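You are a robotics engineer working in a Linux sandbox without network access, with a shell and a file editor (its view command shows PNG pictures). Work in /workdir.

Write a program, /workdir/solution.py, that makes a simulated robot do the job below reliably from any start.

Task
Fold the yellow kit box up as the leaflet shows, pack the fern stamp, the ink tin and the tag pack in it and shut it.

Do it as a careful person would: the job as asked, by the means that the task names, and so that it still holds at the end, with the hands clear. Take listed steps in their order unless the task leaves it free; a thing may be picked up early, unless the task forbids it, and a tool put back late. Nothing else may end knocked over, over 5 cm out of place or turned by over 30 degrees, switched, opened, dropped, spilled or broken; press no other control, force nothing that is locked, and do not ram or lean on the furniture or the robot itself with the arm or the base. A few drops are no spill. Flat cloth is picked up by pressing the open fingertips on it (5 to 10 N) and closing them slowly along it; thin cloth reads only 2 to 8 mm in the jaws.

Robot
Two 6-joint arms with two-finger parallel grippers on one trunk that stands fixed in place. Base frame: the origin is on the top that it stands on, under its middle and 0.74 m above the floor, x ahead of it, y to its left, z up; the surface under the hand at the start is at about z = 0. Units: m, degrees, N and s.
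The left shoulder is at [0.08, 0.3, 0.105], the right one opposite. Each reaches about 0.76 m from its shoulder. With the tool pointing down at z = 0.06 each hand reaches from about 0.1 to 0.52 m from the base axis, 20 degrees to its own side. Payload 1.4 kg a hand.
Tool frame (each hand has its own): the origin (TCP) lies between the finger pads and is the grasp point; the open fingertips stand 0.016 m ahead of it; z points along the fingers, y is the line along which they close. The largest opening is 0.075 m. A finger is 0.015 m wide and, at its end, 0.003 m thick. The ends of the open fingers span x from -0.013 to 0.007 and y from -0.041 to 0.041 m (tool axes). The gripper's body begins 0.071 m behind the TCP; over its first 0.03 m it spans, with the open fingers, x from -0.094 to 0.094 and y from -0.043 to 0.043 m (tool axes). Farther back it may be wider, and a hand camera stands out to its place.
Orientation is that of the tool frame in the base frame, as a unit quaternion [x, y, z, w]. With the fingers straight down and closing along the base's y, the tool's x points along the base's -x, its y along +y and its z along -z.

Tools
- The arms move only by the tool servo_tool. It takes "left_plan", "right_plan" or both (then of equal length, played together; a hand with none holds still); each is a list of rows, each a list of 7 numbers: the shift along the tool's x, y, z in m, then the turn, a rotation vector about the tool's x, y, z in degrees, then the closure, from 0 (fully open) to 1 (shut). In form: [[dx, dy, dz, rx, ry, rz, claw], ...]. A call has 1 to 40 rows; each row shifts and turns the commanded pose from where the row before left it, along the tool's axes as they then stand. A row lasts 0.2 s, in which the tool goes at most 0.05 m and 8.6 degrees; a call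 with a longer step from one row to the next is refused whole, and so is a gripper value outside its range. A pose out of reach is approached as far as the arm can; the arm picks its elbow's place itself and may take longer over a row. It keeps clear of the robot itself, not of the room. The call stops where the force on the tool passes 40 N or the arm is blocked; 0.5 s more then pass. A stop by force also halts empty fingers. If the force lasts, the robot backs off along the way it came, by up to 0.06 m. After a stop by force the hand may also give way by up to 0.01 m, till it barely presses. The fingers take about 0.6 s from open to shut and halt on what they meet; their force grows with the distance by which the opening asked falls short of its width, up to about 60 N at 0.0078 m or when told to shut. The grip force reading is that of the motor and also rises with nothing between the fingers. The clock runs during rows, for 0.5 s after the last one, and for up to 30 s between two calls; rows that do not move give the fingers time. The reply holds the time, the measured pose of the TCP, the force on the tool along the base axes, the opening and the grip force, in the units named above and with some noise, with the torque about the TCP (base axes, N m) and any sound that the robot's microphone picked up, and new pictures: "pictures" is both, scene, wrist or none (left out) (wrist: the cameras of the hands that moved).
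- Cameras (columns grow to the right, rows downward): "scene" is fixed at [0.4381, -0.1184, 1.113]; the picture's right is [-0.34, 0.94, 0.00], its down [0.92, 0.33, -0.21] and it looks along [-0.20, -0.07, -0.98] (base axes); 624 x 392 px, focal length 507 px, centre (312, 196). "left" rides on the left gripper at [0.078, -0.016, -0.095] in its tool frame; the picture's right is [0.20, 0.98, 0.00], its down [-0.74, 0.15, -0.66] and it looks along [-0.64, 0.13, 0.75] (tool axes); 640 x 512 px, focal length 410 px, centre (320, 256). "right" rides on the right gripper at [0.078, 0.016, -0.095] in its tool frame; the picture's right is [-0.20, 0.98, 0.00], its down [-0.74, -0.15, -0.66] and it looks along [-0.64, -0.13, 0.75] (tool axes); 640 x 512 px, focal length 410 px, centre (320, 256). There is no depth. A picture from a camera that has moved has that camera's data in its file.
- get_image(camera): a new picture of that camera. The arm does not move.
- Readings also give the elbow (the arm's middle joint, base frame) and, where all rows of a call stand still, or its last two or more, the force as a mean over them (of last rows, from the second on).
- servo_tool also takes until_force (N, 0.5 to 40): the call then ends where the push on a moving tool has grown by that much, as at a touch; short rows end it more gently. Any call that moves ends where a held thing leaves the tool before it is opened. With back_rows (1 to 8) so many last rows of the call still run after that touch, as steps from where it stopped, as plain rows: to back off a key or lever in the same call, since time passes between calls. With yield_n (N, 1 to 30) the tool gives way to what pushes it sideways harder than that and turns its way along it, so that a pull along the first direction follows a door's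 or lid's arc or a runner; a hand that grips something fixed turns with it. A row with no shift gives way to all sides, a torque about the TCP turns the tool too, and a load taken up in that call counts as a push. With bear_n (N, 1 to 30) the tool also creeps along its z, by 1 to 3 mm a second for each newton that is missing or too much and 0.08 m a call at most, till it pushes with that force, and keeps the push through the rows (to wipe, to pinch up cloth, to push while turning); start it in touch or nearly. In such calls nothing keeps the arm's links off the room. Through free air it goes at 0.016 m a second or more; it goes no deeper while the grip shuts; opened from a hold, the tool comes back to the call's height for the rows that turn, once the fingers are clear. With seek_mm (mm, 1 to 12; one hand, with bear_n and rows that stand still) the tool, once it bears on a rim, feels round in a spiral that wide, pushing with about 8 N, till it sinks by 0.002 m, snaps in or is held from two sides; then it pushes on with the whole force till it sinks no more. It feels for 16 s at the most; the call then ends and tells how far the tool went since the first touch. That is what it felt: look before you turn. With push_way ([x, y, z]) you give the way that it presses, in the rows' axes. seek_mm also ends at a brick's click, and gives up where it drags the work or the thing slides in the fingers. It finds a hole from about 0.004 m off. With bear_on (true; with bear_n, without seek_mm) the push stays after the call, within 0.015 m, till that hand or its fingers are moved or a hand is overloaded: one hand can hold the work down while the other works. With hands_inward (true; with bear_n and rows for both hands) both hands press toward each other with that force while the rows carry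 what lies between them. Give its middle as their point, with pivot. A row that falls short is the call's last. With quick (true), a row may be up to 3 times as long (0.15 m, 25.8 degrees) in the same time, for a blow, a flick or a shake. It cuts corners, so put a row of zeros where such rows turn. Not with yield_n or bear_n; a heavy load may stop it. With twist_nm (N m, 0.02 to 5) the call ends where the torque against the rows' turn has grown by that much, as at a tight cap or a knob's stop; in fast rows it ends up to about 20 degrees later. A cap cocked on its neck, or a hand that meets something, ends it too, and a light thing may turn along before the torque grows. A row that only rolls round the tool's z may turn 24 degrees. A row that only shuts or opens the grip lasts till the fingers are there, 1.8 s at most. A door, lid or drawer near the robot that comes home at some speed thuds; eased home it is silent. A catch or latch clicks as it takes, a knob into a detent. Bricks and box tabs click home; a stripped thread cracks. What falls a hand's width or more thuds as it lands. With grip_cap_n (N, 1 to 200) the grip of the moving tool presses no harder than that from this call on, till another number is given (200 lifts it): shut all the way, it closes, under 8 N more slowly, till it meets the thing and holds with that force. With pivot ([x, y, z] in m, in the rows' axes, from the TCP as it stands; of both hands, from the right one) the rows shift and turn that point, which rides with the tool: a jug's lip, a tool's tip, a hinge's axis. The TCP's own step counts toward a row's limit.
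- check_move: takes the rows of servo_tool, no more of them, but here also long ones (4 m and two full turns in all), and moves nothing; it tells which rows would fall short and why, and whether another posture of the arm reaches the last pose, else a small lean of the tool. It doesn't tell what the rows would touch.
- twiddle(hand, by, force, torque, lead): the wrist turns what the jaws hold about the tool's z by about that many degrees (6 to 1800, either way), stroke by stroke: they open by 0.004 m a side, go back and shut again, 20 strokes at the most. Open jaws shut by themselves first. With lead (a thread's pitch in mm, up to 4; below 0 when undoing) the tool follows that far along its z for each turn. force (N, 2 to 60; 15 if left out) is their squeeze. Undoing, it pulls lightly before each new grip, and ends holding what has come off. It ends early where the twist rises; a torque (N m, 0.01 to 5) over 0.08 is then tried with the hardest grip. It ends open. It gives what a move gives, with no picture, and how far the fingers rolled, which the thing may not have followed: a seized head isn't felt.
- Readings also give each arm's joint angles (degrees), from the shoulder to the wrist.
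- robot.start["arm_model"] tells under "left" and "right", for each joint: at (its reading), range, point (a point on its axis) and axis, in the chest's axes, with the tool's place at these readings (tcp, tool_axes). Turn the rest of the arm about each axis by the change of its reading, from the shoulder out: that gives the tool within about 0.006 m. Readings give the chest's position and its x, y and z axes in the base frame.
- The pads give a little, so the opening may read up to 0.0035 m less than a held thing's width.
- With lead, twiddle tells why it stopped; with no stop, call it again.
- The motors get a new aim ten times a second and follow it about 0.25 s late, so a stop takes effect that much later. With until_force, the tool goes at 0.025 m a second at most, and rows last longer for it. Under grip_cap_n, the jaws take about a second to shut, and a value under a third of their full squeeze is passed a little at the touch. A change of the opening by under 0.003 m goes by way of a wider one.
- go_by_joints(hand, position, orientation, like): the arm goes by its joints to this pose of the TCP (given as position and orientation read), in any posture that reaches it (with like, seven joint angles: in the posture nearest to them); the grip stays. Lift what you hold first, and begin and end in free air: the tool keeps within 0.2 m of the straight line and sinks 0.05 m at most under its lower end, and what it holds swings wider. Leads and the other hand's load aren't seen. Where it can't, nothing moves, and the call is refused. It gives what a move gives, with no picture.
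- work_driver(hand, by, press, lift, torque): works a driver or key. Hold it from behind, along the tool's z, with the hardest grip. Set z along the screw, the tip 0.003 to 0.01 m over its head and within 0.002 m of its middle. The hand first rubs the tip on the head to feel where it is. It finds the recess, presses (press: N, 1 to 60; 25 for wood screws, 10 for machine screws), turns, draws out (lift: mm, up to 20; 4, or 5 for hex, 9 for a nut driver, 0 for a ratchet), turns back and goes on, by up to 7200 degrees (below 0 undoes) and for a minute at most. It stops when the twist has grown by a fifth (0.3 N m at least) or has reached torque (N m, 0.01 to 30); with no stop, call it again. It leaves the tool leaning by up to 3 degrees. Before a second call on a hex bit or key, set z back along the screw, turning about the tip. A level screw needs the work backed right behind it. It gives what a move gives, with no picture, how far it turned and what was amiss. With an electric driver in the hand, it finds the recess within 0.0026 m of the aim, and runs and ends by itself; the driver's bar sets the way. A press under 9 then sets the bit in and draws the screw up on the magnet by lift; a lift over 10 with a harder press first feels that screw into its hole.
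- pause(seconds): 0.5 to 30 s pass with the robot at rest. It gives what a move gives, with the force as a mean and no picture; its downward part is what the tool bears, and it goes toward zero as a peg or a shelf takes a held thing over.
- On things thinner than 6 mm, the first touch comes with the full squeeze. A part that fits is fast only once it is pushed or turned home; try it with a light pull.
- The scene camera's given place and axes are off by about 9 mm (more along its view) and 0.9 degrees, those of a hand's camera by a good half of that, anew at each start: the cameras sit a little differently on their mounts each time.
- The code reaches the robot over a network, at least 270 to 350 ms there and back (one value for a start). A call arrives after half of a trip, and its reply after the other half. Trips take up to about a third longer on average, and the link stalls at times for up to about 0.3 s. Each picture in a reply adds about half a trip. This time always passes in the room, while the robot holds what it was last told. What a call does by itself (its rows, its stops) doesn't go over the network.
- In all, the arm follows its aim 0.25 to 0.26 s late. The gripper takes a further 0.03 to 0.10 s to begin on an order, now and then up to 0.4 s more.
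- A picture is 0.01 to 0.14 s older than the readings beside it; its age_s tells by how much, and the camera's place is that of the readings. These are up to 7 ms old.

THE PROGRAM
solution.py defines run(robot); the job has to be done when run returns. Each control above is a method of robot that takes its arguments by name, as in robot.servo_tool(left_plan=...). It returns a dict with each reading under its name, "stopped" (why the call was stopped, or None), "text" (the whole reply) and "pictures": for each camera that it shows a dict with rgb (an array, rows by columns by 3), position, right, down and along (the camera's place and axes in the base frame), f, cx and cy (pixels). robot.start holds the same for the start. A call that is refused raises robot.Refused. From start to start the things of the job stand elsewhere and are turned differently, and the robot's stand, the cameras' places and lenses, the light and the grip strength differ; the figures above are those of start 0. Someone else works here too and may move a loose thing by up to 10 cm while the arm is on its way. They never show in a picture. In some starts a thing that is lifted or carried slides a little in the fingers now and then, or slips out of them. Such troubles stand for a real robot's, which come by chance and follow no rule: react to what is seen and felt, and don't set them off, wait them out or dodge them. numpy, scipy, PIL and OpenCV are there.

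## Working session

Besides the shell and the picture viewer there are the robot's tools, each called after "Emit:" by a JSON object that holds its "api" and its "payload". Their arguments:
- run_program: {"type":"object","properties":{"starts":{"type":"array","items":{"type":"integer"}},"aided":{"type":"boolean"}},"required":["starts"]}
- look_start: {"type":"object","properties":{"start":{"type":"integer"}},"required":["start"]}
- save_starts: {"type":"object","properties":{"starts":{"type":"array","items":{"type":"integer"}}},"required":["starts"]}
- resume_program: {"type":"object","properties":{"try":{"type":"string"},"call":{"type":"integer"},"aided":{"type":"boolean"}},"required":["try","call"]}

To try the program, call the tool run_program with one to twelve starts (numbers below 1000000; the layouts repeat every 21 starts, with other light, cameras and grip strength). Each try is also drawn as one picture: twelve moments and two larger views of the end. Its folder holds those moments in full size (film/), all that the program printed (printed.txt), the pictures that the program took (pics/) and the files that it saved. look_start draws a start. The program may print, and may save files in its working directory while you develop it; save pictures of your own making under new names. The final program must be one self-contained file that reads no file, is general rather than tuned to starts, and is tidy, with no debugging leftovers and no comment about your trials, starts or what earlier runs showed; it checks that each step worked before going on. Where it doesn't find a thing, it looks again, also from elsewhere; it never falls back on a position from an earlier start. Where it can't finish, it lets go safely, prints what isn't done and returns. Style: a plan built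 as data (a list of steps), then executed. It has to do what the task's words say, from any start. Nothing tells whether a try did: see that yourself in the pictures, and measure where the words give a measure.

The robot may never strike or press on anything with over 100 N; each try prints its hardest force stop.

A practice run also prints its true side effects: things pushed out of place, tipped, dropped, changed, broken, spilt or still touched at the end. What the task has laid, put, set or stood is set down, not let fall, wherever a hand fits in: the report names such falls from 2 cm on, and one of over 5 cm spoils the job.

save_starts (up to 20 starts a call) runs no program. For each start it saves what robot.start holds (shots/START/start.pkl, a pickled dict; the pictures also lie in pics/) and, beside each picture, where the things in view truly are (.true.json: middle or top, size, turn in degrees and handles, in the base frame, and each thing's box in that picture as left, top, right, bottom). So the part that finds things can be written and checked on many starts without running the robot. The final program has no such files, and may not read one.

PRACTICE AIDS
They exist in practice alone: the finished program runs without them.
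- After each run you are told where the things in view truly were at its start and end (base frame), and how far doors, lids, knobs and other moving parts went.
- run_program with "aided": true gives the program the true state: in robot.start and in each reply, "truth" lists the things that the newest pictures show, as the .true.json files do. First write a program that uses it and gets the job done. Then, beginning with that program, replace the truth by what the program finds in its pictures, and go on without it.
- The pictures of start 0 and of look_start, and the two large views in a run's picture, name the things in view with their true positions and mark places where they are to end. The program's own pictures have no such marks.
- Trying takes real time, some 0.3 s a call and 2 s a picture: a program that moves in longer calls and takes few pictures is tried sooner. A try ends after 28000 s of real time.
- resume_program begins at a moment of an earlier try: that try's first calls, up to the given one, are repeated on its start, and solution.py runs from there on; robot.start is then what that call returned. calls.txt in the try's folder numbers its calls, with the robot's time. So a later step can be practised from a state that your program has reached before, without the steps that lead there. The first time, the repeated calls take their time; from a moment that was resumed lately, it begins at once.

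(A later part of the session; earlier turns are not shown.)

```bash
cd /workdir; cat dev/sim.py
```

```text
# rough local replica of the cell, for designing motions
import json,mujoco,copy,collections
from scipy.spatial import ConvexHull
exec(open('/workdir/dev/lib1.py').read().split('class Rig')[0]);exec(open('/workdir/dev/model.py').read());exec(open('/workdir/dev/vision.py').read())
LONG=dict(FW='front wall',WT='wall top',IW='inner wall',BW='back wall',L='lid',LF='lid flap',LS='left side',RS='right side',LFE='left front ear',RFE='right front ear',LBE='left back ear',RBE='right back ear',LLW='left lid wing',RLW='right lid wing')
LEN=dict(FW=174,WT=167,IW=167,BW=174,L=163,LF=156,LS=147,RS=147,LFE=43,RFE=43,LBE=43,RBE=43,LLW=131,RLW=131)
GOODS={'fern stamp':((44,44,18),(.8,.68,.45)),'ink tin':((62,42,17),(.7,.12,.42)),'tag pack':((70,40,17),(.1,.5,.56))}
S=lambda v:' '.join(f'{a/1000:.6f}' for a in np.ravel(v))
F=lambda v:' '.join(f'{a:.6g}' for a in np.ravel(v))
Q0=np.array([0,0,90,0,90,0.])
class Sim:
    class Refused(Exception):pass
    def __init__(s,start,seed=None,box=None,err=1,muf=.85,mut=.45,kc=.9,edge=None):
        rng=s.rng=np.random.default_rng(start if seed is None else seed)
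        st=pickle.load(open(f'/workdir/shots/{start}/start.pkl','rb'));T={t['name']:t for t in json.load(open(f'/workdir/shots/{start}/pics/000_scene.true.json'))['things']}
        s.scene={k:v for k,v in st['pictures']['scene'].items()};meshes=[]
        def mesh(P,name,attr):
            meshes.append(f'<mesh name="m{len(meshes)}" vertex="{S(P)}"/>');return f'<geom name="{name}.{len(meshes)}" type="mesh" mesh="m{len(meshes)-1}" {attr}/>'
        def prism(poly,z0,z1):return [(x,y,z) for x,y in poly for z in(z0,z1)]
        def bx(name,x0,x1,y0,y1,z0,z1,attr):
            meshes.append('');return f'<geom name="{name}.{len(meshes)}" type="box" pos="{S([(x0+x1)/2,(y0+y1)/2,(z0+z1)/2])}" size="{S([abs(x1-x0)/2,abs(y1-y0)/2,abs(z1-z0)/2])}" {attr}/>'
        ring=lambda r,x=0,y=0,n=10:[(x+r*cos(a),y+r*sin(a)) for a in np.arange(n)*360/n]
        def rod(a,b,r):
            a,b=np.array(a,float),np.array(b,float);R=frame(b-a,[.1,1,0]);return [p+R@[x,y,0] for x,y in ring(r,n=6) for p in(a-R[:,2]*r*.7,b+R[:,2]*r*.7)]
        def panel(n):
            par,piv,ax,poly=PANELS[n];A=f'class="card"';h=CARD/2
            if n=='base':g=bx(n,-86.8,86.8,-67.5,76,-h,h,A)+bx(n,-86.8,86.8,-76.9,-73,-h,h,A)+''.join(bx(n,a,b,-73,-67.5,-h,h,A) for a,b in((-86.8,-66),(-29,29),(66,86.8)))
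            elif n=='IW':g=mesh(prism([(80,-177.5),(83.5,-131.4),(-83.5,-131.4),(-80,-177.5)],-h,h),n,A)+bx('tab',32,63,-180.3,-177,-h,h,A)+bx('tab',-63,-32,-180.3,-177,-h,h,A)
            elif len(poly)==4 and len({p[0] for p in poly})==2:P=np.array(poly);g=bx(n,P[:,0].min(),P[:,0].max(),P[:,1].min(),P[:,1].max(),-h,h,A)
            else:g=mesh(prism(poly,-h,h),n,A)
            kids=''.join(panel(k) for k,v in PANELS.items() if v[0]==n)
            if par is None:
                b=box or (*np.array(T['yellow kit box']['centre'][:2])*1000,T['yellow kit box']['yaw'])
                return f'<body name="base" pos="{S([b[0],b[1],1.45])}" euler="0 0 {b[2]}"><joint type="free" armature="1e-5"/>{g}{kids}</body>'
            k=kc*LEN[n]/1000
            return f'<body name="{n}"><joint name="{n}" pos="{S([*piv,0])}" axis="{ax[0]} {ax[1]} 0" stiffness="{k}" damping="{k*.03}" armature="1e-5" range="-90 175"/>{g}{kids}</body>'
        def arm(h):
            d=SIDE[h];c=2 if d>0 else 4;A=f'class="arm" contype="{c}" conaffinity="{15-c}"';P=hand_parts(h,0);Wt=A+' rgba=".8 .8 .8 1"'
            J=lambda i,ax:f'<joint name="{h}{i}" axis="{ax}" frictionloss="{[.4,.7,.6,.06,.06,.05][i]*rng.uniform(.6,1.4)}" armature="{.03 if i<3 else .003}"/>'
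            I=lambda m,p:f'<inertial pos="{S(p)}" mass="{m}" diaginertia="{m*.002} {m*.002} {m*.002}"/>'
            fing=''.join(f'<body name="{h}f{k}" gravcomp="1"><joint name="{h}f{k}" type="slide" axis="0 {1-2*k} 0" range="0 .0378" damping="30" armature=".3" solreflimit=".004 1"/>{I(.05,(0,0,-40))}'+''.join(mesh(p,f'{h[0]}fing{"tip" if j<3 else "root"}',A) for j,p in enumerate(P[6*k:6*k+6]))+'</body>' for k in(0,1))
            return f'''<body pos="{S([60,300*d,105])}" gravcomp="1">{J(0,f"0 0 {-d}")}{I(.3,(0,0,0))}
<body pos=".02 0 0" gravcomp="1">{J(1,"0 1 0")}{I(1,(0,0,130))}{mesh(rod((0,0,0),(0,0,264),38),h[0]+"upper",Wt)}
<body pos="0 0 .264" gravcomp="1">{J(2,"0 1 0")}{I(.9,(120,0,50))}{mesh(rod((40,0,60),(245,0,60),36),h[0]+"fore",Wt)}
<body pos=".245 0 .06" gravcomp="1">{J(3,"0 1 0")}{I(.3,(40,0,0))}{mesh(rod((74,0,0),(74,0,50),33),h[0]+"wrist",A)}
<body pos=".074 0 0" gravcomp="1">{J(4,f"0 0 {d}")}{I(.2,(0,0,0))}
<body gravcomp="1">{J(5,f"{-d} 0 0")}{I(.5,(60,0,0))}
<body name="{h}" pos=".1663 0 -.044" euler="0 90 0" gravcomp="1">{I(.01,(0,0,0))}{"".join(mesh(p,h[0]+n,A) for n,p in zip(("body","motor","rod","cam"),P[12:]))}{fing}</body></body></body></body></body></body></body>'''
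        bd=T.get('goods board',dict(centre=[.35,-.32],yaw=90));sh=np.array(T['yellow t-shirt']['centre'][:2])*1000 if 'yellow t-shirt' in T else np.array([300,284.])
        s.edge=edge or rng.choice([435,470,515]);things=''
        things+=f'<body name="goods board" pos="{F(bd["centre"][:2])} .003" euler="0 0 {bd["yaw"]}"><freejoint/>'+bx('board',-50,50,-135,135,-3,3,'mass=".11" rgba=".35 .27 .24 1"')+'</body>'
        for i,(n,(sz,col)) in enumerate(GOODS.items()):
            p=np.array([*bd['centre'][:2],0])*1000+Rz(bd['yaw'])@[0,88*(i-1),6+sz[2]/2]
            things+=f'<body name="{n}" pos="{S(p)}" euler="0 0 {bd["yaw"]}"><freejoint/>'+bx(n.split()[1],-sz[0]/2,sz[0]/2,-sz[1]/2,sz[1]/2,-sz[2]/2,sz[2]/2,f'mass=".03" rgba="{F(col)} 1"')+'</body>'
        things+=f'<body name="yellow t-shirt" pos="{S([*sh,0])}"><joint type="slide" axis="1 0 0" frictionloss="1.2"/><joint type="slide" axis="0 1 0" frictionloss="1.2"/>'+mesh(prism([(-110,-35),(-40,-80),(90,-80),(115,0),(70,80),(-10,95),(-100,75)],1,25)+prism(ring(55),30,100),'shirt','mass=".15" rgba=".62 .5 .16 1"')+'</body>'
        fixed=bx('table',-400,s.edge,-1100,620,-30,0,'rgba=".72 .64 .52 1"')+bx('floor',-2000,3000,-3000,3000,-800,-740,'rgba=".5 .36 .26 1"')+mesh(prism(ring(52),0,25)+prism(ring(35),25,70),'mast','rgba=".2 .2 .2 1"')+mesh(prism(ring(20),0,800),'mast','rgba=".3 .3 .35 1"')
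        for d in(1,-1):fixed+=bx('mount',24,96,200*d,400*d,0,20,'rgba=".2 .2 .2 1"')+mesh(prism(ring(42,60,300*d),0,60),'mount','rgba=".2 .2 .2 1" contype="8" conaffinity="1"').replace('contype="8" conaffinity="1"','contype="0" conaffinity="1"')
        body=panel('base')+arm('left')+arm('right');K=np.array([63,85,80,11,11,10.])
        act=''.join(f'<position joint="{h}{i}" kp="{K[i]}" kv="{K[i]*.07}"/>' for h in HANDS for i in range(6))+''.join(f'<position tendon="{h}" kp="7000" forcerange="-45 45"/>' for h in HANDS)
        xml=f'''<mujoco><option timestep=".002" integrator="implicitfast" cone="elliptic" impratio="10" noslip_iterations="2"/>
<default><geom friction="{mut} .005 .0001" solref=".004 1" solimp=".98 .995 .001"/><default class="card"><geom density="170" friction=".4 .005 .0001" rgba=".85 .68 .16 1"/></default><default class="arm"><geom friction="{muf} .005 .0001" rgba=".17 .17 .18 1"/></default></default>
<asset>{"".join(meshes)}</asset><worldbody>{fixed}{body}{things}</worldbody>
<tendon>{"".join(f'<fixed name="{h}"><joint joint="{h}f0" coef="1"/><joint joint="{h}f1" coef="1"/></fixed>' for h in HANDS)}</tendon>
<equality>{"".join(f'<joint joint1="{h}f0" joint2="{h}f1" solref=".004 1" solimp=".99 .999 .001"/>' for h in HANDS)}</equality><actuator>{act}</actuator></mujoco>'''
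        m=s.m=mujoco.MjModel.from_xml_string(xml);d=s.d=mujoco.MjData(m)
        s.qa={h:[m.joint(f'{h}{i}').qposadr[0] for i in range(6)] for h in HANDS};s.fa={h:[m.joint(f'{h}f{i}').qposadr[0] for i in(0,1)] for h in HANDS}
        s.ha=[m.joint(n).qposadr[0] for n in LONG];s.set=np.zeros(len(LONG))
        s.off={h:rng.normal(size=6)*[.7,.7,.7,1.8,1.8,1.8]*err for h in HANDS}
        s.mount={h:(MOUNT[h][0]@turn(rng.normal(size=3)*.25*err),MOUNT[h][1]+rng.normal(size=3)*4*err) for h in HANDS}
        s.serr=(turn(rng.normal(size=3)*.5*err),rng.normal(size=3)*[5,5,10]*err);s.cmd={};s.aim={};s.w={};s.t=0;s.sounds=[];s.latched=set()
        for i,h in enumerate(HANDS):
            s.cmd[h]=pose(st,h);q=ik(h,*s.cmd[h])[0];s.aim[h]=q;s.w[h]=75.
            d.qpos[s.qa[h]]=d.ctrl[6*i:6*i+6]=np.radians(q+s.off[h]-Q0);d.qpos[s.fa[h]]=.0375;d.ctrl[12+i]=.075
        s.gname=[m.geom(i).name.split('.')[0] for i in range(m.ngeom)];s.touch={};s.faces=[];s.film=[]
        for i in range(m.ngeom):
            if m.geom_type[i]==6:V=np.array([[a,b,c] for a in(-1,1) for b in(-1,1) for c in(-1,1)])*m.geom_size[i]
            else:k=m.geom_dataid[i];V=m.mesh_vert[m.mesh_vertadr[k]:m.mesh_vertadr[k]+m.mesh_vertnum[k]].astype(float)
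            V=V*1000;fs=[]
            for e in ConvexHull(V).equations:
                if any(e[:3]@f[0]>.99999 for f in fs):continue
                P=V[np.abs(V@e[:3]+e[3])<.02];R=frame(e[:3],P[0]-P.mean(0));u=(P-P.mean(0))@R;o=np.argsort(np.arctan2(u[:,1],u[:,0]))
                fs.append((e[:3],P[o],min(cv2.minAreaRect(u[:,:2].astype('f4'))[1])<2.9))
            s.faces.append(fs)
        s.step(.3);s.t=0;s.p0={n:d.body(n).xpos.copy() for n in('goods board','yellow t-shirt')};s.start=s.reply(['scene',*HANDS])
    def ang(s):return dict(zip(LONG,np.degrees(s.d.qpos[s.ha])))
    def step(s,T,to={}):
        m,d=s.m,s.d;n=max(1,round(T/.02));q0=dict(s.aim)
        for k in range(n):
            for i,h in enumerate(HANDS):
                if h in to:s.aim[h]=q0[h]+(to[h]-q0[h])*(k+1)/n;d.ctrl[6*i:6*i+6]=np.radians(s.aim[h]+s.off[h]-Q0)
                w=s.w[h]/1000 if s.w[h]>.01 else -.006;d.ctrl[12+i]+=min(.0025,max(-.0025,w-d.ctrl[12+i]))
            mujoco.mj_step(m,d,10)
            if k%5==0:
                a=np.degrees(d.qpos[s.ha]);up=.63*(a-8);s.set+=np.where(up>s.set,up-s.set,np.minimum(0,a+8-s.set))*.1/2
                m.qpos_spring[s.ha]=np.radians(s.set);f=np.zeros(6);tot=collections.Counter()
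                for i,(g1,g2) in enumerate(d.contact.geom):
                    mujoco.mj_contactForce(m,d,i,f);tot['-'.join(sorted((s.gname[g1],s.gname[g2])))]+=f[0]
                for key,v in tot.items():s.touch[key]=max(s.touch.get(key,0),v)
                A=s.ang();Fm=panel_frames(A);p=Fm['IW'][0]@[0,-180,0]+Fm['IW'][1]
                if 'tab' not in s.latched and p[1]<-68.5 and p[2]<2 and A['FW']>70:s.latched.add('tab');s.sounds.append('click')
        s.t+=T
    def true(s,h):b=s.d.body(h);return b.xpos*1000,b.xmat.reshape(3,3).copy()
    def render(s,C,t,f,W,H):
        img=np.full((H,W,3),120,'u1');zb=np.zeros((H,W),'f4');d=s.d
        for i,fs in enumerate(s.faces):
            R=C@d.geom_xmat[i].reshape(3,3);o=C@(d.geom_xpos[i]*1000-t)
            for n,P,thin in fs:
                nc=R@n;Q=P@R.T+o;k=nc@Q[0]
                if k>-1e-3 or Q[:,2].max()<20:continue
                if Q[:,2].min()<20:
                    L=[]
                    for a,b in zip(Q,np.roll(Q,-1,0)):
                        if a[2]>=20:L.append(a)
                        if (a[2]<20)!=(b[2]<20):L.append(a+(b-a)*(20-a[2])/(b[2]-a[2]))
                    Q=np.array(L)
                uv=Q[:,:2]/Q[:,2:]*f+[W/2-.5,H/2-.5];x0,y0=np.maximum(np.ceil(uv.min(0)),0).astype(int);x1,y1=np.minimum(np.floor(uv.max(0))+1,[W,H]).astype(int)
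                if x1<=x0 or y1<=y0:continue
                u,v=np.arange(x0,x1,dtype='f4')[None],np.arange(y0,y1,dtype='f4')[:,None]
                iz=float(nc[0]/f/k)*(u-W/2+.5)+(float(nc[1]/f/k)*(v-H/2+.5)+float(nc[2]/k));ok=iz>zb[y0:y1,x0:x1]
                for a,b in zip(uv.tolist(),np.roll(uv,-1,0).tolist()):ok&=(b[0]-a[0])*(v-a[1])<=(b[1]-a[1])*(u-a[0])
                sh=.62+.38*max(0,(C.T@nc)@unit([.3,-.4,1]))
                if thin and (s.gname[i] in PANELS or s.gname[i]=='tab'):sh*=.45
                zb[y0:y1,x0:x1][ok]=iz[ok];img[y0:y1,x0:x1][ok]=s.m.geom_rgba[i,:3]*sh*220
        return cv2.GaussianBlur(img,(0,0),.6)
    def picture(s,c):
        if c=='scene':
            p=dict(s.scene);C=orth(np.array([p['right'],p['down'],p['along']]));H,W=p['rgb'].shape[:2]
            p['rgb']=s.render(C@s.serr[0],np.array(p['position'])*1000+s.serr[1],p['f'],W,H);return p
        P,R=s.true(c);C,t=s.mount[c];rgb=s.render(C@R.T,P+R@t,410,640,512);P,R=fk(c,s.q(c));C=MOUNT[c][0]@R.T
        return dict(rgb=rgb,position=(P+R@MOUNT[c][1])/1000,right=C[0],down=C[1],along=C[2],f=410.,cx=320.,cy=256.)
    def view(s,az=-20,el=30,dist=620,f=620,W=420,H=330):
        c=s.d.body('base').xpos*1000+[30,0,50];v=Rz(az)@[cos(el),0,sin(el)];R=frame(-v,np.cross(Z,v));return s.render(R.T,c+v*dist,f,W,H)
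    def q(s,h):return np.degrees(s.d.qpos[s.qa[h]])+Q0-s.off[h]
    def reply(s,cams=()):
        r=dict(t=round(s.t,1),stopped=None,text=' '.join(s.sounds),pictures={c:s.picture(c) for c in cams});d=s.d
        if s.sounds:r['sound']=s.sounds;s.sounds=[]
        for i,h in enumerate(HANDS):
            q=s.q(h);P,R=fk(h,q);J=jac(h,q,np.zeros(3));J[:3]/=1000;w=-np.linalg.solve(J.T,d.actuator_force[6*i:6*i+6])
            r.update({h+'_position':list(P/1000),h+'_orientation':list(Rot.from_matrix(R).as_quat()),h+'_contact_force':[round(float(a),1) for a in w[:3]+s.rng.normal(size=3)*.5],h+'_width':float(d.qpos[s.fa[h]].sum()),h+'_grip_force':max(0,-d.actuator_force[12+i]),h+'_joint angles':list(q)})
        def th(n,b):R=d.body(b).xmat.reshape(3,3);return dict(name=n,centre=list(d.body(b).xpos),yaw=np.degrees(np.arctan2(R[1,0],R[0,0])),tilt=np.degrees(np.arccos(min(1,R[2,2]))))
        r['truth']=[th('yellow kit box','base')]+[th(n,n) for n in[*GOODS,*s.p0]]+[dict(name='yellow kit box '+LONG[k],now=v) for k,v in s.ang().items()]
        r['contacts']={k:round(v,1) for k,v in s.touch.items() if v>.3};s.touch={}
        s.film.append(d.qpos.copy())
        return r
    def servo_tool(s,left_plan=None,right_plan=None,pictures=None,grip_cap_n=None):
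        P={h:p for h,p in zip(HANDS,(left_plan,right_plan)) if p};n=len(next(iter(P.values())));s.step(.16)
        for h,p in P.items():
            if len(p)!=n or n>40 or any(np.linalg.norm(r[:3])>.05 or np.linalg.norm(r[3:6])>8.6 or not 0<=r[6]<=1 for r in p):raise s.Refused('bad rows')
            if grip_cap_n:s.m.actuator_forcerange[12+HANDS.index(h),0]=-min(45,grip_cap_n)
        for k in range(n):
            to={}
            for h,p in P.items():
                a,R=s.cmd[h];s.cmd[h]=(a+R@np.array(p[k][:3])*1000,R@turn(p[k][3:6]));to[h],mg=ik(h,*s.cmd[h]);s.w[h]=75*(1-p[k][6])
                if mg<-.01:print('!! OUT OF REACH',h,to[h]);to[h]=np.clip(to[h],*LIM.T)
            s.step(.2,to)
        s.step(.26);r=s.reply({'both':['scene',*P],'scene':['scene'],'wrist':list(P)}.get(pictures,[]));s.step(.16);s.t+=.24;return r
    def get_image(s,camera):s.step(.4);return s.reply([camera])
    def pause(s,seconds):s.step(seconds+.3);return s.reply()
```

```bash
cd /workdir; cat dev/vision.py; cat dev/c1.py; cat dev/b.py; cat dev/show.py; cat o
```

```text
def orth(M):
    u,_,v=np.linalg.svd(M);return u@v
MOUNT={h:(orth(np.array([[.203*s,.979,0],[-.738,.153*s,-.657],[-.644,.133*s,.754]])),np.array([78,-16*s,-95.])) for h,s in SIDE.items()}
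def project(pic,C,t,P):
    q=(P-t)@C.T
    return q[...,:2]/np.maximum(q[...,2:],1)*pic['f']+[pic['cx']-.5,pic['cy']-.5]
def sample(img,uv):
    uv=uv.astype('f4');return cv2.remap(img,uv[...,0],uv[...,1],cv2.INTER_LINEAR,borderMode=cv2.BORDER_REPLICATE)
def features(pic):
    if 'feat' not in pic:
        f=cv2.GaussianBlur(pic['rgb'].astype('f4'),(0,0),.7);r,g,b=f[...,0],f[...,1],f[...,2]
        sat=(np.minimum(r,g*1.2)-b)/(r+6)
        pic['feat']=(np.clip((sat-.42)/.2,0,1),(r+g)/2+4)
    return pic['feat']
def _samples(step=3.):
    S={}
    def inside(poly,p): return cv2.pointPolygonTest(np.array(poly,'f4'),(float(p[0]),float(p[1])),False)>0
    for n,(_,_,_,poly) in PANELS.items():
        rings=[poly]+([[(a,-73),(a,-67.5),(b,-67.5),(b,-73)] for a,b in((29,66),(-66,-29))] if n=='base' else [])
        rows=[]
        for ring in rings:
            for a,b in zip(ring,ring[1:]+ring[:1]):
                a,b=np.array(a,float),np.array(b,float);L=np.linalg.norm(b-a);d=(b-a)/L;o=np.array([d[1],-d[0]])
                if L<5:continue
                k=max(1,int((L-2)/step))
                for u in (np.arange(k)+.5)/k:
                    p=a+d*(1+(L-2)*u)
                    rows.append([*p,0,*d,0,*o,0,any(inside(v[3],p+.5*o) for m,v in PANELS.items() if m!=n),*(a+b)/2])
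        S[n]=np.array(rows)
    return S
SAMPLES=_samples()
def _planes():
    H={}
    for n,v in PANELS.items():
        h=cv2.convexHull(np.array(v[3],'f4'))[:,0].astype(float);d=np.roll(h,-1,0)-h
        o=np.c_[d[:,1],-d[:,0]];o/=np.linalg.norm(o,axis=1)[:,None];H[n]=(o,(o*h).sum(1))
    return H
PLANES=_planes()
NAMES=list(PANELS)
def cast(F,t,P,own=None,grow=0):
    "share of the way from t to P at which the ray first meets card"
    best=np.full(len(P),np.inf)
    for i,n in enumerate(NAMES):
        R,o=F[n];a=(t-o)@R;d=(P-t)@R;nrm,off=PLANES[n]
        for z in(-CARD/2,CARD/2):
            u=(z-a[2])/np.where(np.abs(d[:,2])<1e-9,1e-9,d[:,2]);q=a[:2]+u[:,None]*d[:,:2]
            hit=(u>0)&((q@nrm.T-off).max(1)<grow)
            if own is not None:hit&=own!=i
            best=np.where(hit,np.minimum(best,u),best)
    return best
def hand_mask(pic,parts,C,t,grow=5):
    m=np.zeros(pic['rgb'].shape[:2],'u1')
    for P in parts:
        P=P[(P-t)@C[2]>8]
        if len(P)>2: cv2.fillConvexPoly(m,cv2.convexHull(np.clip(project(pic,C,t,P),-4000,4000).astype('i4')),1)
    return cv2.dilate(m,np.ones((2*grow+1,)*2,'u1'))
def visible_edges(pic,C,t,ang,mask,skip=()):
    F=panel_frames(ang);loc=[];W=[];own=[];D=[];O=[];S=[]
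    for i,n in enumerate(NAMES):
        if n in skip:continue
        R,o=F[n];s=SAMPLES[n];p=s[:,:3]+[0,0,np.sign((t-o)@R[:,2])*CARD/2]
        loc.append(p);W.append(p@R.T+o);own.append(np.full(len(p),i));D.append(s[:,3:6]@R.T);O.append(s[:,6:9]@R.T);S.append(s[:,9:])
    loc,W,own,D,O,S=map(np.concatenate,(loc,W,own,D,O,S))
    uv=project(pic,C,t,W);H,Wd=mask.shape
    ok=((W-t)@C[2]>25)&(uv[:,0]>3)&(uv[:,0]<Wd-4)&(uv[:,1]>3)&(uv[:,1]<H-4)
    ok[ok]=mask[uv[ok,1].astype(int),uv[ok,0].astype(int)]==0
    loc,W,own,D,O,S,uv=(a[ok] for a in(loc,W,own,D,O,S,uv))
    dist=np.linalg.norm(W-t,axis=1)
    tg=project(pic,C,t,W+D)-uv;ln=np.linalg.norm(tg,axis=1);nr=np.c_[tg[:,1],-tg[:,0]]/ln[:,None]
    out=((project(pic,C,t,W+O)-uv)*nr).sum(1);nr*=np.sign(out)[:,None]
    beyond=W+(nr@C[:2])*(4+2*dist/pic['f'])[:,None]
    backed=np.isfinite(cast(F,t,beyond,own))
    cut=(O*(t-W)).sum(1)/dist*CARD*pic['f']/dist
    ok=(cast(F,t,W,own,.5)>1-2.5/dist)&(np.abs(out)*dist/pic['f']>.12)&~(backed&(S[:,0]>0))
    kind=np.where(~backed,0,np.where(cut>1.2,1,2))
    return {k:v[ok] for k,v in dict(loc=loc,own=own,uv=uv,nr=nr,kind=kind,wt=np.minimum(1,ln/1.5),mid=S[:,1:],scale=np.abs(out)).items()}
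def profiles(img,E,reach):
    k=np.arange(-reach-4,reach+5)
    uv=E['uv'][:,None]+E['nr'][:,None]*k[None,:,None];tg=np.c_[-E['nr'][:,1],E['nr'][:,0]][:,None]*1.5
    return sum(sample(img,uv+j*tg) for j in(-1,0,1))/3
def peaks(raw,r):
    peak=np.zeros_like(r,bool);peak[:,1:-1]=(raw[:,1:-1]>=raw[:,:-2])&(raw[:,1:-1]>raw[:,2:])
    sub=np.zeros_like(r);den=raw[:,:-2]-2*raw[:,1:-1]+raw[:,2:]
    sub[:,1:-1]=np.clip(.5*(raw[:,:-2]-raw[:,2:])/np.minimum(den,-1e-6),-.5,.5)
    r=r*peak;top=np.argsort(-r,1)[:,:4]
    return np.minimum(1,np.take_along_axis(r,top,1)),np.take_along_axis(np.arange(r.shape[1])-r.shape[1]//2+sub,top,1)
def responses(pic,E,reach):
    y,l=(profiles(a,E,reach) for a in features(pic))
    f=y*l;inn=y[:,1:-7]
    drop=(f[:,3:-5]-f[:,5:-3])/l[:,1:-7]
    shade=np.abs(l[:,3:-5]-l[:,5:-3])/(l[:,3:-5]+l[:,5:-3])*2
    r=np.where(E['kind'][:,None]==2,np.clip(shade*5-.15,0,.7)*y[:,7:-1],np.clip(drop*2.2-.12,0,2))*inn
    return peaks(np.where(E['kind'][:,None]==2,shade,drop),r)
def align(n,edges,pixels,respond,reach=70):
    def linear(x,reach):
        E=edges(x)
        if len(E['uv'])<12:return None
        J=np.array([((pixels(x+d*.01,E)-E['uv'])*E['nr']).sum(1)/.01 for d in np.eye(n)]).T
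        return E,J,*respond(E,reach)
    def settle(x,d,lin,widths):
        E,J,r,pos=lin
        for s in widths:
            e=pos-(J@d)[:,None];w=r*np.exp(-.5*(e/s)**2);tot=w.sum(1);m=(w*pos).sum(1)/(tot+1e-9)
            k=E['wt']*tot/(tot+.15)/(s*s*2);A=(J.T*k)@J+np.eye(n)
            d=np.linalg.solve(A,J.T@(k*m)-x)
        hit=np.minimum(1,w.max(1)*1.5)
        return (E['wt']*hit).sum()-1.5*((x+d)**2).sum(),x+d,A,hit
    x=np.zeros(n);lin=linear(x,reach)
    if lin is None:return None
    rng=np.random.default_rng(0);widths=np.geomspace(reach*.43,3,8)
    tries=[settle(x,rng.normal(size=n)*.9*(i>2),lin,widths[i%3:]) for i in range(48)]
    tries.sort(key=lambda a:-a[0]);seeds=[]
    for _,y,_,_ in tries:
        if len(seeds)<4 and all(np.abs(lin[1]@(y-z)).mean()>2.5 for z in seeds):seeds.append(y)
    best=None
    for y in seeds+[x]:
        for r,widths in((24,(8,6,4,3)),(10,(3,2,2)),(6,(1.5,1.2,1.2))):
            l=linear(y,min(r,reach))
            if l is None:break
            sc,y,A,hit=settle(y,0*y,l,widths)
        else:
            w=l[0]['wt']*(l[0]['kind']<2);sc-=.3*w.sum()
            if best is None or sc>best['score']:best=dict(score=sc,x=y,cov=np.linalg.inv(A),hit=hit,E=l[0],J=l[1],share=(w*hit).sum()/max(w.sum(),1))
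    return best
def turn(v): return Rot.from_rotvec(np.radians(v)).as_matrix()
def fit_box(pic,C0,t0,pivot,ang0,mask,spos=8,srot=3,free={},skip=()):
    keys=list(free);sig=np.r_[np.ones(3)*spos,np.ones(3)*srot,[free[k] for k in keys]]
    def state(x):
        v=x*sig;R=turn(v[3:6])
        return C0@R.T,pivot+R@(t0-pivot)+v[:3],{**ang0,**{k:ang0.get(k,0)+a for k,a in zip(keys,v[6:])}}
    def pixels(x,E):
        C,t,ang=state(x);F=panel_frames(ang);R=np.array([F[n][0] for n in NAMES])[E['own']];o=np.array([F[n][1] for n in NAMES])[E['own']]
        return project(pic,C,t,np.einsum('nij,nj->ni',R,E['loc'])+o)
    f=align(len(sig),lambda x:visible_edges(pic,*state(x),mask,skip),pixels,lambda E,r:responses(pic,E,r))
    if f:f['C'],f['t'],f['ang']=state(f['x']);f['x']=f['x']*sig;f['sd']=np.sqrt(np.diag(f['cov']))*sig
    return f
OUTLINE=np.array([(6.3,18.5,-38),(6,7.5,-11),(6,2.9,14.7),(5.7,2.2,16),(5.7,.1,16),(-5.5,.1,16),(-22.2,.2,-4),(-40.4,1.6,-24)])
def fit_mount(pic,h,w,outline=None):
    O=OUTLINE if outline is None else outline
    C0,t0=MOUNT[h];sig=np.array([4.5,3.5,5,.35,.35,.35]);P=[];D=[];S=[];K=[]
    for s in(1,-1):
        for k,(a,b) in enumerate(zip(O,O[1:])):
            n=max(3,int(np.linalg.norm(b-a)))
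            for u in(np.arange(n)+.5)/n:P.append((a+(b-a)*u+[0,w/2,0])*[1,s,1]);D.append(unit(b-a)*[1,s,1]);S.append(s);K.append(k+u)
    P,D,S=map(np.array,(P,D,S))
    state=lambda x:(C0@turn(x[3:]*sig[3:]).T,t0+x[:3]*sig[:3])
    pixels=lambda x,E=None:project(pic,*state(x),P)
    def edges(x):
        uv=pixels(x);tg=project(pic,*state(x),P+D*.1)-uv;tg/=np.linalg.norm(tg,axis=1)[:,None]
        return dict(uv=uv,nr=np.c_[-tg[:,1],tg[:,0]]*S[:,None],wt=np.ones(len(P)),kind=np.zeros(len(P)),K=np.array(K),S=S)
    def respond(E,reach):
        l=profiles(np.log(features(pic)[1]+6),E,reach);d=l[:,5:-3]-l[:,3:-5]
        return peaks(np.abs(d),np.clip(np.maximum(d,-.5*d)*4-.15,0,2))
    f=align(6,edges,pixels,respond,60);f['mount']=state(f['x']);f['x']=f['x']*sig;f['sd']=np.sqrt(np.diag(f['cov']))*sig;f['resp']=respond(edges(f['x']/sig),8);f['E']=edges(f['x']/sig)
    return f
DOWN=frame(-Z,-X)
def yawof(B): return np.degrees(np.arctan2(B[1,0],B[0,0]))
def shove(g,to,turn,c=(0,30,0)):
    o,B=g.box;p0=o+B@c
    def T(u,z): return {h:tip(p0+(np.array([*to,0])-p0)*u+Rz(turn*(u-.5))@[0,90*s,z],frame([.15,-.25*s,-1],-X)) for h,s in SIDE.items()}
    g.go('over',**T(0,30))
    g.mv('shove',**{h:[T(0,-8)[h]]+[T(u,-8)[h] for u in np.linspace(0,1,7)]+[T(1,30)[h]] for h in HANDS},v=10)
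    if type(g.robot).__name__=='Mock':g.robot.setbox(np.array([*to,0])-Rz(turn)@B@c,yawof(B)+turn);g.truth()
def canon(g,x=300,y=-60):
    o,B=g.box;t=-90-yawof(B)
    g.go('up',right=([250,-450,160],frame([.1,0,-1],-X),0),left=([330,300,200],frame([.3,0,-1],-X),0))
    shove(g,(340,o[1]+30),t/2)
    shove(g,(x+30,y),-90-yawof(g.box[1]))
    shove(g,(x+30,y),-90-yawof(g.box[1]))
def W(g):
    o,B=g.box;A=B@Rz(90)
    def T(h,p,z,x,w=0,f=0,pt=(0,0,16)):
        m=np.array([1,SIDE[h],1]);R=frame(np.array(z)*m,np.array(x)*m)
        return tip(o+A@(np.array(p)*m),A@R,w,f*SIDE[h],np.array(pt)*m)
    return T
STIFF=np.array([63,95,90,12,12,10])*1000.
def push(h,T,F,f=0,pt=(0,0,16)):
    q,_=ik(h,*T[:2]);J=jac(h,q,np.array(pt)+[0,f*T[2]/2,0])[:3]
    return (*fk(h,q+np.degrees(J.T@np.array(F,float)/STIFF)),T[2])
def BX(g):
    o,B=g.box
    return lambda p,z,x,w=0,f=0,pt=(0,0,16):tip(o+B@np.array(p,float),B@frame(z,x),w,f,pt)
HOME=dict(right=(np.array([250,-450,160.]),frame([.1,0,-1],-X),75),left=(np.array([330,300,200.]),frame([.3,0,-1],-X),75))
# b.py exp.py START | RUNDIR CALL
import sys,pickle,os
os.chdir('/workdir/dev')
src=''.join(open(f).read() for f in ['lib1.py','model.py','vision.py','c1.py']+sys.argv[1].split(','))
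if len(sys.argv)>3:
    e=[e for e in pickle.load(open(f'/workdir/runs/{sys.argv[2]}/log.pkl','rb')) if e['n']==int(sys.argv[3])][0]
    src+=f"RESUME={pickle.dumps(dict(cmd=e['cmd'],n=e['n'],**e.get('keep',{})))!r}\n"
open('/workdir/solution.py','w').write(src)
sys.exit(os.system('python3 mock.py '+' '.join(sys.argv[2:])+' 2>&1 | tail -8')>>8)
# show.py RUN cam n1,n2.. [x0,y0,x1,y1] [cols] [w]
import sys,pickle,glob,cv2,numpy as np
exec(open('/workdir/dev/dbg.py').read())
d=sorted(glob.glob(f'/workdir/runs/{sys.argv[1].replace("last","")}*'))[-1]
L=pickle.load(open(d+'/log.pkl','rb'));a=sys.argv
ns=None if a[3]=='all' else [int(v) for v in a[3].split(',')];ims=[]
for e in L:
    for c in a[2].split(','):
        p=(e['r'].get('pictures') or {}).get(c)
        if p and (ns is None or e['n'] in ns):
            im=p['rgb'][:,:,::-1].astype('f4');im=(np.clip(im/np.percentile(im,99.5),0,1)**.7*250).astype('u1')
            if len(a)>4 and a[4]!='-':x0,y0,x1,y1=map(int,a[4].split(','));im=cv2.resize(im[y0:y1,x0:x1],None,fx=640/(x1-x0),fy=640/(x1-x0),interpolation=cv2.INTER_CUBIC)
            im=im.copy();cv2.putText(im,f"{e['n']} {e['tag']} {c}",(5,25),0,.8,(255,255,0),2);ims.append(im)
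sheet(ims,int(a[5]) if len(a)>5 else 3,int(a[6]) if len(a)>6 else 420)
#!/bin/bash
cd /workdir; d=$(ls -d runs/* | tail -1); echo $d; tail -n +${1:-1} $d/out.txt | cut -c1-230; grep -v '^$' $d/printed.txt | tail -5 | cut -c1-300
```

```bash
cd /workdir; cat dev/e5.py dev/e6.py dev/e7.py dev/dbg.py dev/mock.py; ls runs; ls runs/022*; cat shots/6/pics/000_scene.true.json | head -c 3500
```

```text
def main(g):
    canon(g)
    T=W(g)
    P=lambda h,y,z:T(h,[0,y,z],[0,-sin(15),-cos(15)],-X,75,1)
    g.go('over',**{h:P(h,145,30) for h in HANDS},pictures='both')
    z0=touch(g,{h:(lambda z,h=h:P(h,145,z)) for h in HANDS});print(z0)
    g.mv('in',**{h:[P(h,145,z0[h]-2),P(h,115,z0[h]-2)] for h in HANDS},v=5)
    arc=lambda h,a,r:P(h,86.8+r*cos(a),z0[h]+r*sin(a))
    g.mv('lift',**{h:[arc(h,a,28) for a in(10,20,30)] for h in HANDS},v=5,pictures='wrist')
    g.mv('lift',**{h:[arc(h,a,28) for a in(40,50,60)] for h in HANDS},v=5,pictures='wrist')
    g.mv('lift',**{h:[arc(h,a,28) for a in(70,80,90)] for h in HANDS},v=5,pictures='both')
    g.mv('off',**{h:P(h,145,30) for h in HANDS},v=10,pictures='both')
def main(g):
    h='right'
    T=W(g)
    def P(a,r=36,off=5):
        return T(h,[0,86.8+r*cos(a)+off*sin(a),1.6+r*sin(a)-off*cos(a)],[0,-.35,-1],-X)
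    def cyc(top,t):
        g.mv('in',right=[P(a) for a in np.linspace(70,top,6)],v=12)
        if t:wait(g,t)
        g.mv('back',right=[P(a) for a in np.linspace(top,50,6)],v=12)
    cyc(165,0);cyc(165,0);cyc(165,20);cyc(190,5);cyc(190,20);cyc(215,5)
def main(g):
    T=BX(g)
    R=lambda x,z,F=(0,0,0):push('right',T([x,-60,z],[.08,.35,-1],-X),F)
    A=lambda a,n=6,t=2:R(86.8+48*cos(a)+6,-15+48*sin(a),Ry(-a)@[-n*max(0,cos(a)),0,t])
    g.go('over',right=R(152,40))
    for top in(15,30,45,60,90,120):
        g.mv('in',right=[R(152,-17),A(0,t=0)],v=10)
        g.mv(f'lift{top}',right=[A(a) for a in np.arange(0,top+1,7.5)],v=10,pictures='wrist')
        g.mv('off',right=[R(152,max(10,-15+48*sin(top)))],v=20)
    g.mv('wait',right=[R(152,35)]*40)
def draw(pic,C,t,ang,fit=None,label=''):
    im=pic['rgb'][:,:,::-1].astype('f4');im=np.clip(im*235/np.percentile(im,99),0,255).astype('u1').copy()
    E=visible_edges(pic,C,t,ang,np.zeros(im.shape[:2],'u1')) if fit is None else fit['E']
    for i,(u,v) in enumerate(E['uv']):
        col=(255,0,0) if fit is None else ((0,160,0) if fit['hit'][i]>.4 else (0,0,255) if E['kind'][i]<2 else (255,0,255))
        cv2.circle(im,(int(u*8+.5),int(v*8+.5)),10,col,-1,cv2.LINE_AA,3)
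    cv2.putText(im,label,(5,20),0,.6,(255,255,0),2)
    return im
def sheet(ims,cols=4,w=480,out='/workdir/v/m.png'):
    ims=[cv2.resize(i,(w,int(w*i.shape[0]/i.shape[1])),interpolation=cv2.INTER_AREA) for i in ims];H=max(i.shape[0] for i in ims)
    ims=[cv2.copyMakeBorder(i,0,H-i.shape[0],0,0,0) for i in ims]
    while len(ims)%cols:ims.append(ims[0]*0)
    cv2.imwrite(out,np.vstack([np.hstack(ims[i:i+cols]) for i in range(0,len(ims),cols)]))
import sys,pickle,json,numpy as np,runpy,io,contextlib,os
from scipy.spatial.transform import Rotation as Rot
class Mock:
    class Refused(Exception):pass
    def __init__(s,start,st=None):
        s.start=st or pickle.load(open(f'/workdir/shots/{start}/start.pkl','rb'))
        if not st:s.start['truth']=json.load(open(f'/workdir/shots/{start}/pics/000_scene.true.json'))['things']
        s.r={k:v for k,v in s.start.items() if k!='arm_model'};s.calls=0;s.r['stopped']=None
    def servo_tool(s,**k):
        r=dict(s.r);s.calls+=1
        for h in('left','right'):
            if h+'_plan' in k:
                p=np.array(r[h+'_position']);R=Rot.from_quat(r[h+'_orientation'])
                assert len(k[h+'_plan'])<=40
                for row in k[h+'_plan']:
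                    assert np.linalg.norm(row[:3])<=.05 and np.linalg.norm(row[3:6])<=8.6,row
                    p=p+R.apply(row[:3]);R=R*Rot.from_rotvec(np.radians(row[3:6]))
                r[h+'_position']=list(p);r[h+'_orientation']=list(R.as_quat());r[h+'_width']=.075*(1-row[6]);n=len(k[h+'_plan'])
        r['t']=round(r['t']+.2*n+.8,1);s.r=r;return r
    def get_image(s,camera):return dict(pictures={camera:None},stopped=None)
    def setbox(s,o,yaw):
        for t in s.r['truth']:
            if t['name']=='yellow kit box':t['centre']=list(o/1000);t['yaw']=yaw
    def pause(s,seconds):return s.r
if __name__=='__main__':
    os.chdir('/tmp')
    if len(sys.argv)>2:
        L=pickle.load(open(f'/workdir/runs/{sys.argv[1]}/log.pkl','rb'));e=[e for e in L if e['n']==int(sys.argv[2])][0];m=Mock(0,e['r'])
    else:m=Mock(int(sys.argv[1]))
    with contextlib.redirect_stdout(io.StringIO()): runpy.run_path('/workdir/solution.py')['run'](m)
    exec(open('/workdir/dev/lib1.py').read());exec(open('/workdir/dev/model.py').read())
    from scipy.optimize import nnls
    def gap(A,B):
        D=(A[:,None]-B[None]).reshape(-1,3);w,_=nnls(np.vstack([D.T,np.ones(len(D))*1e4]),np.array([0,0,0,1e4]));return np.linalg.norm(w@D)
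    for e in pickle.load(open('/tmp/log.pkl','rb')):
        P=[[a@e['cmd'][h][1].T+e['cmd'][h][0] for a in hand_parts(h,e['cmd'][h][2])] for h in HANDS]
        d=min([(gap(a,b),i,j) for i,a in enumerate(P[0]) for j,b in enumerate(P[1]) if np.linalg.norm(a.mean(0)-b.mean(0))<180]+[(999,0,0)])
        if d[0]<20:print('close',e['n'],e['tag'],round(d[0]),d[1:])
    print('mock ok',m.calls,m.r['t'])
003_start0
004_start6
005_start6
006_start6
007_start6
008_start6
009_start10
009_start6
010_start6
011_start6
012_start6
013_start6
014_start20
015_start20
016_start20
017_start20
018_start6
019_start6
020_start6
021_start6
022_start6
023_start6
calls.txt
film
film.png
log.pkl
out.txt
pics
printed.txt
solution.py
{"time_s": 0.0, "things": [{"name": "yellow kit box", "centre": [0.281, -0.19, 0.002], "size": [0.173, 0.153, 0.003], "yaw": 10.0, "tilt": 0, "foot_top_z": [0.0, 0.003], "box": [278, 192, 353, 271]}, {"name": "fern stamp", "centre": [0.337, -0.471, 0.015], "size": [0.044, 0.044, 0.018], "yaw": 87.0, "tilt": 0, "foot_top_z": [0.006, 0.024], "box": [185, 243, 207, 263]}, {"name": "yellow kit box inside", "top": [0.28, -0.188, 0.003], "size": [0.146, 0.116], "yaw": 10.0}, {"name": "ink tin", "centre": [0.249, -0.465, 0.015], "size": [0.062, 0.042, 0.017], "yaw": 87.0, "tilt": 0, "foot_top_z": [0.006, 0.023], "box": [187, 208, 215, 227]}, {"name": "tag pack", "centre": [0.161, -0.46, 0.015], "size": [0.07, 0.04, 0.017], "yaw": 87.0, "tilt": 0, "foot_top_z": [0.006, 0.023], "box": [190, 174, 221, 193]}, {"name": "folded teal t-shirt", "centre": [0.075, -0.675, 0.031], "size": [0.189, 0.229, 0.021], "yaw": 91.0, "tilt": 0, "foot_top_z": [0.021, 0.042], "box": [101, 117, 162, 191]}, {"name": "orange t-shirt", "centre": [0.325, -0.644, 0.032], "corners": [[0.436, -0.61, 0.004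], [0.239, -0.567, 0.005], [0.258, -0.72, 0.005], [0.425, -0.719, 0.003]], "top_z": 0.112, "own_corners": [[0.293, -0.622, 0.001], [0.293, -0.642, 0.003], [0.341, -0.734, 0.001], [0.261, -0.582, 0.006]], "lies_open": 0.21, "neck": [0.436, -0.61, 0.004], "box": [80, 206, 162, 297]}, {"name": "folded teal t-shirt", "centre": [0.065, -0.679, 0.01], "size": [0.189, 0.229, 0.021], "yaw": 89.0, "tilt": 0, "foot_top_z": [-0.002, 0.022], "box": [137, 121, 164, 193]}, {"name": "yellow t-shirt", "centre": [0.3, 0.184, 0.032], "corners": [[0.367, 0.26, 0.005], [0.2, 0.259, 0.003], [0.189, 0.15, 0.004], [0.386, 0.107, 0.005]], "top_z": 0.112, "own_corners": [[0.332, 0.162, 0.001], [0.332, 0.182, 0.003], [0.284, 0.274, 0.001], [0.364, 0.122, 0.006]], "lies_open": 0.21, "neck": [0.189, 0.15, 0.004], "box": [435, 193, 513, 282]}, {"name": "goods board", "centre": [0.249, -0.465, 0.003], "size": [0.1, 0.27, 0.006], "yaw": 87.0, "tilt": 0, "foot_top_z": [0.0, 0.006], "box": [174, 167, 229, 275]}, {"name": "baren knob", "centre": [0.205, -0.83, 0.017], "size": [0.046, 0.046, 0.033], "yaw": -90.0, "tilt": 0, "foot_top_z": [0.0, 0.033], "box": [44, 196, 65, 210]}, {"name": "yellow kit box lid flap", "centre": [0.23, 0.093, 0.003], "handles": [[0.228, 0.105, 0.003]], "moves": "turns", "axis": [0.98, 0.18, 0.0], "pivot": [0.233, 0.074, 0.003], "now": 0.0, "shut_open": [90.0, 0.0], "box": [413, 182, 441, 241]}, {"name": "yellow kit box right lid wing", "centre": [0.344, 0.024, 0.002], "handles": [[0.356, 0.038, 0.002]], "moves": "turns", "axis": [0.18, -0.98, -0.01], "pivot": [0.327, 0.018, 0.002], "now": -0.0, "shut_open": [90.0, 0.0], "box": [375, 244, 427, 266]}, {"name": "baren cover", "centre": [0.175, -0.935, 0.011], "size": [0.108, 0.108, 0.022], "yaw": 90.0, "tilt": 0, "foot_top_z": [0.0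, 0.022], "box": [0, 171, 34, 212]}, {"name": "yellow kit box inner wall", "centre": [0.308, -0.342, 0.002], "handles": [[0.311, -0.358, 0.002]], "moves": "turns", "axis": [-0.98, -0.18, 0.0], "pivot": [0.304, -0.319, 0.002], "now": 0.0, "shut_open": [90.0, 0.0], "box": [238, 208, 266, 277]}, {"name": "yellow kit box left front ear", "centre": [0.19, -0.31, 0.002], "handles": [[0.204, -0.331, 0.002]], "moves": "turns", "axis": [-0.98, -0.18, 0.0], "pivot": [0.184, -0.281, 0.002], "now": -0.0, "shut_open": [90.0, 0.0], "box": [253, 185, 279, 206]}]}
```

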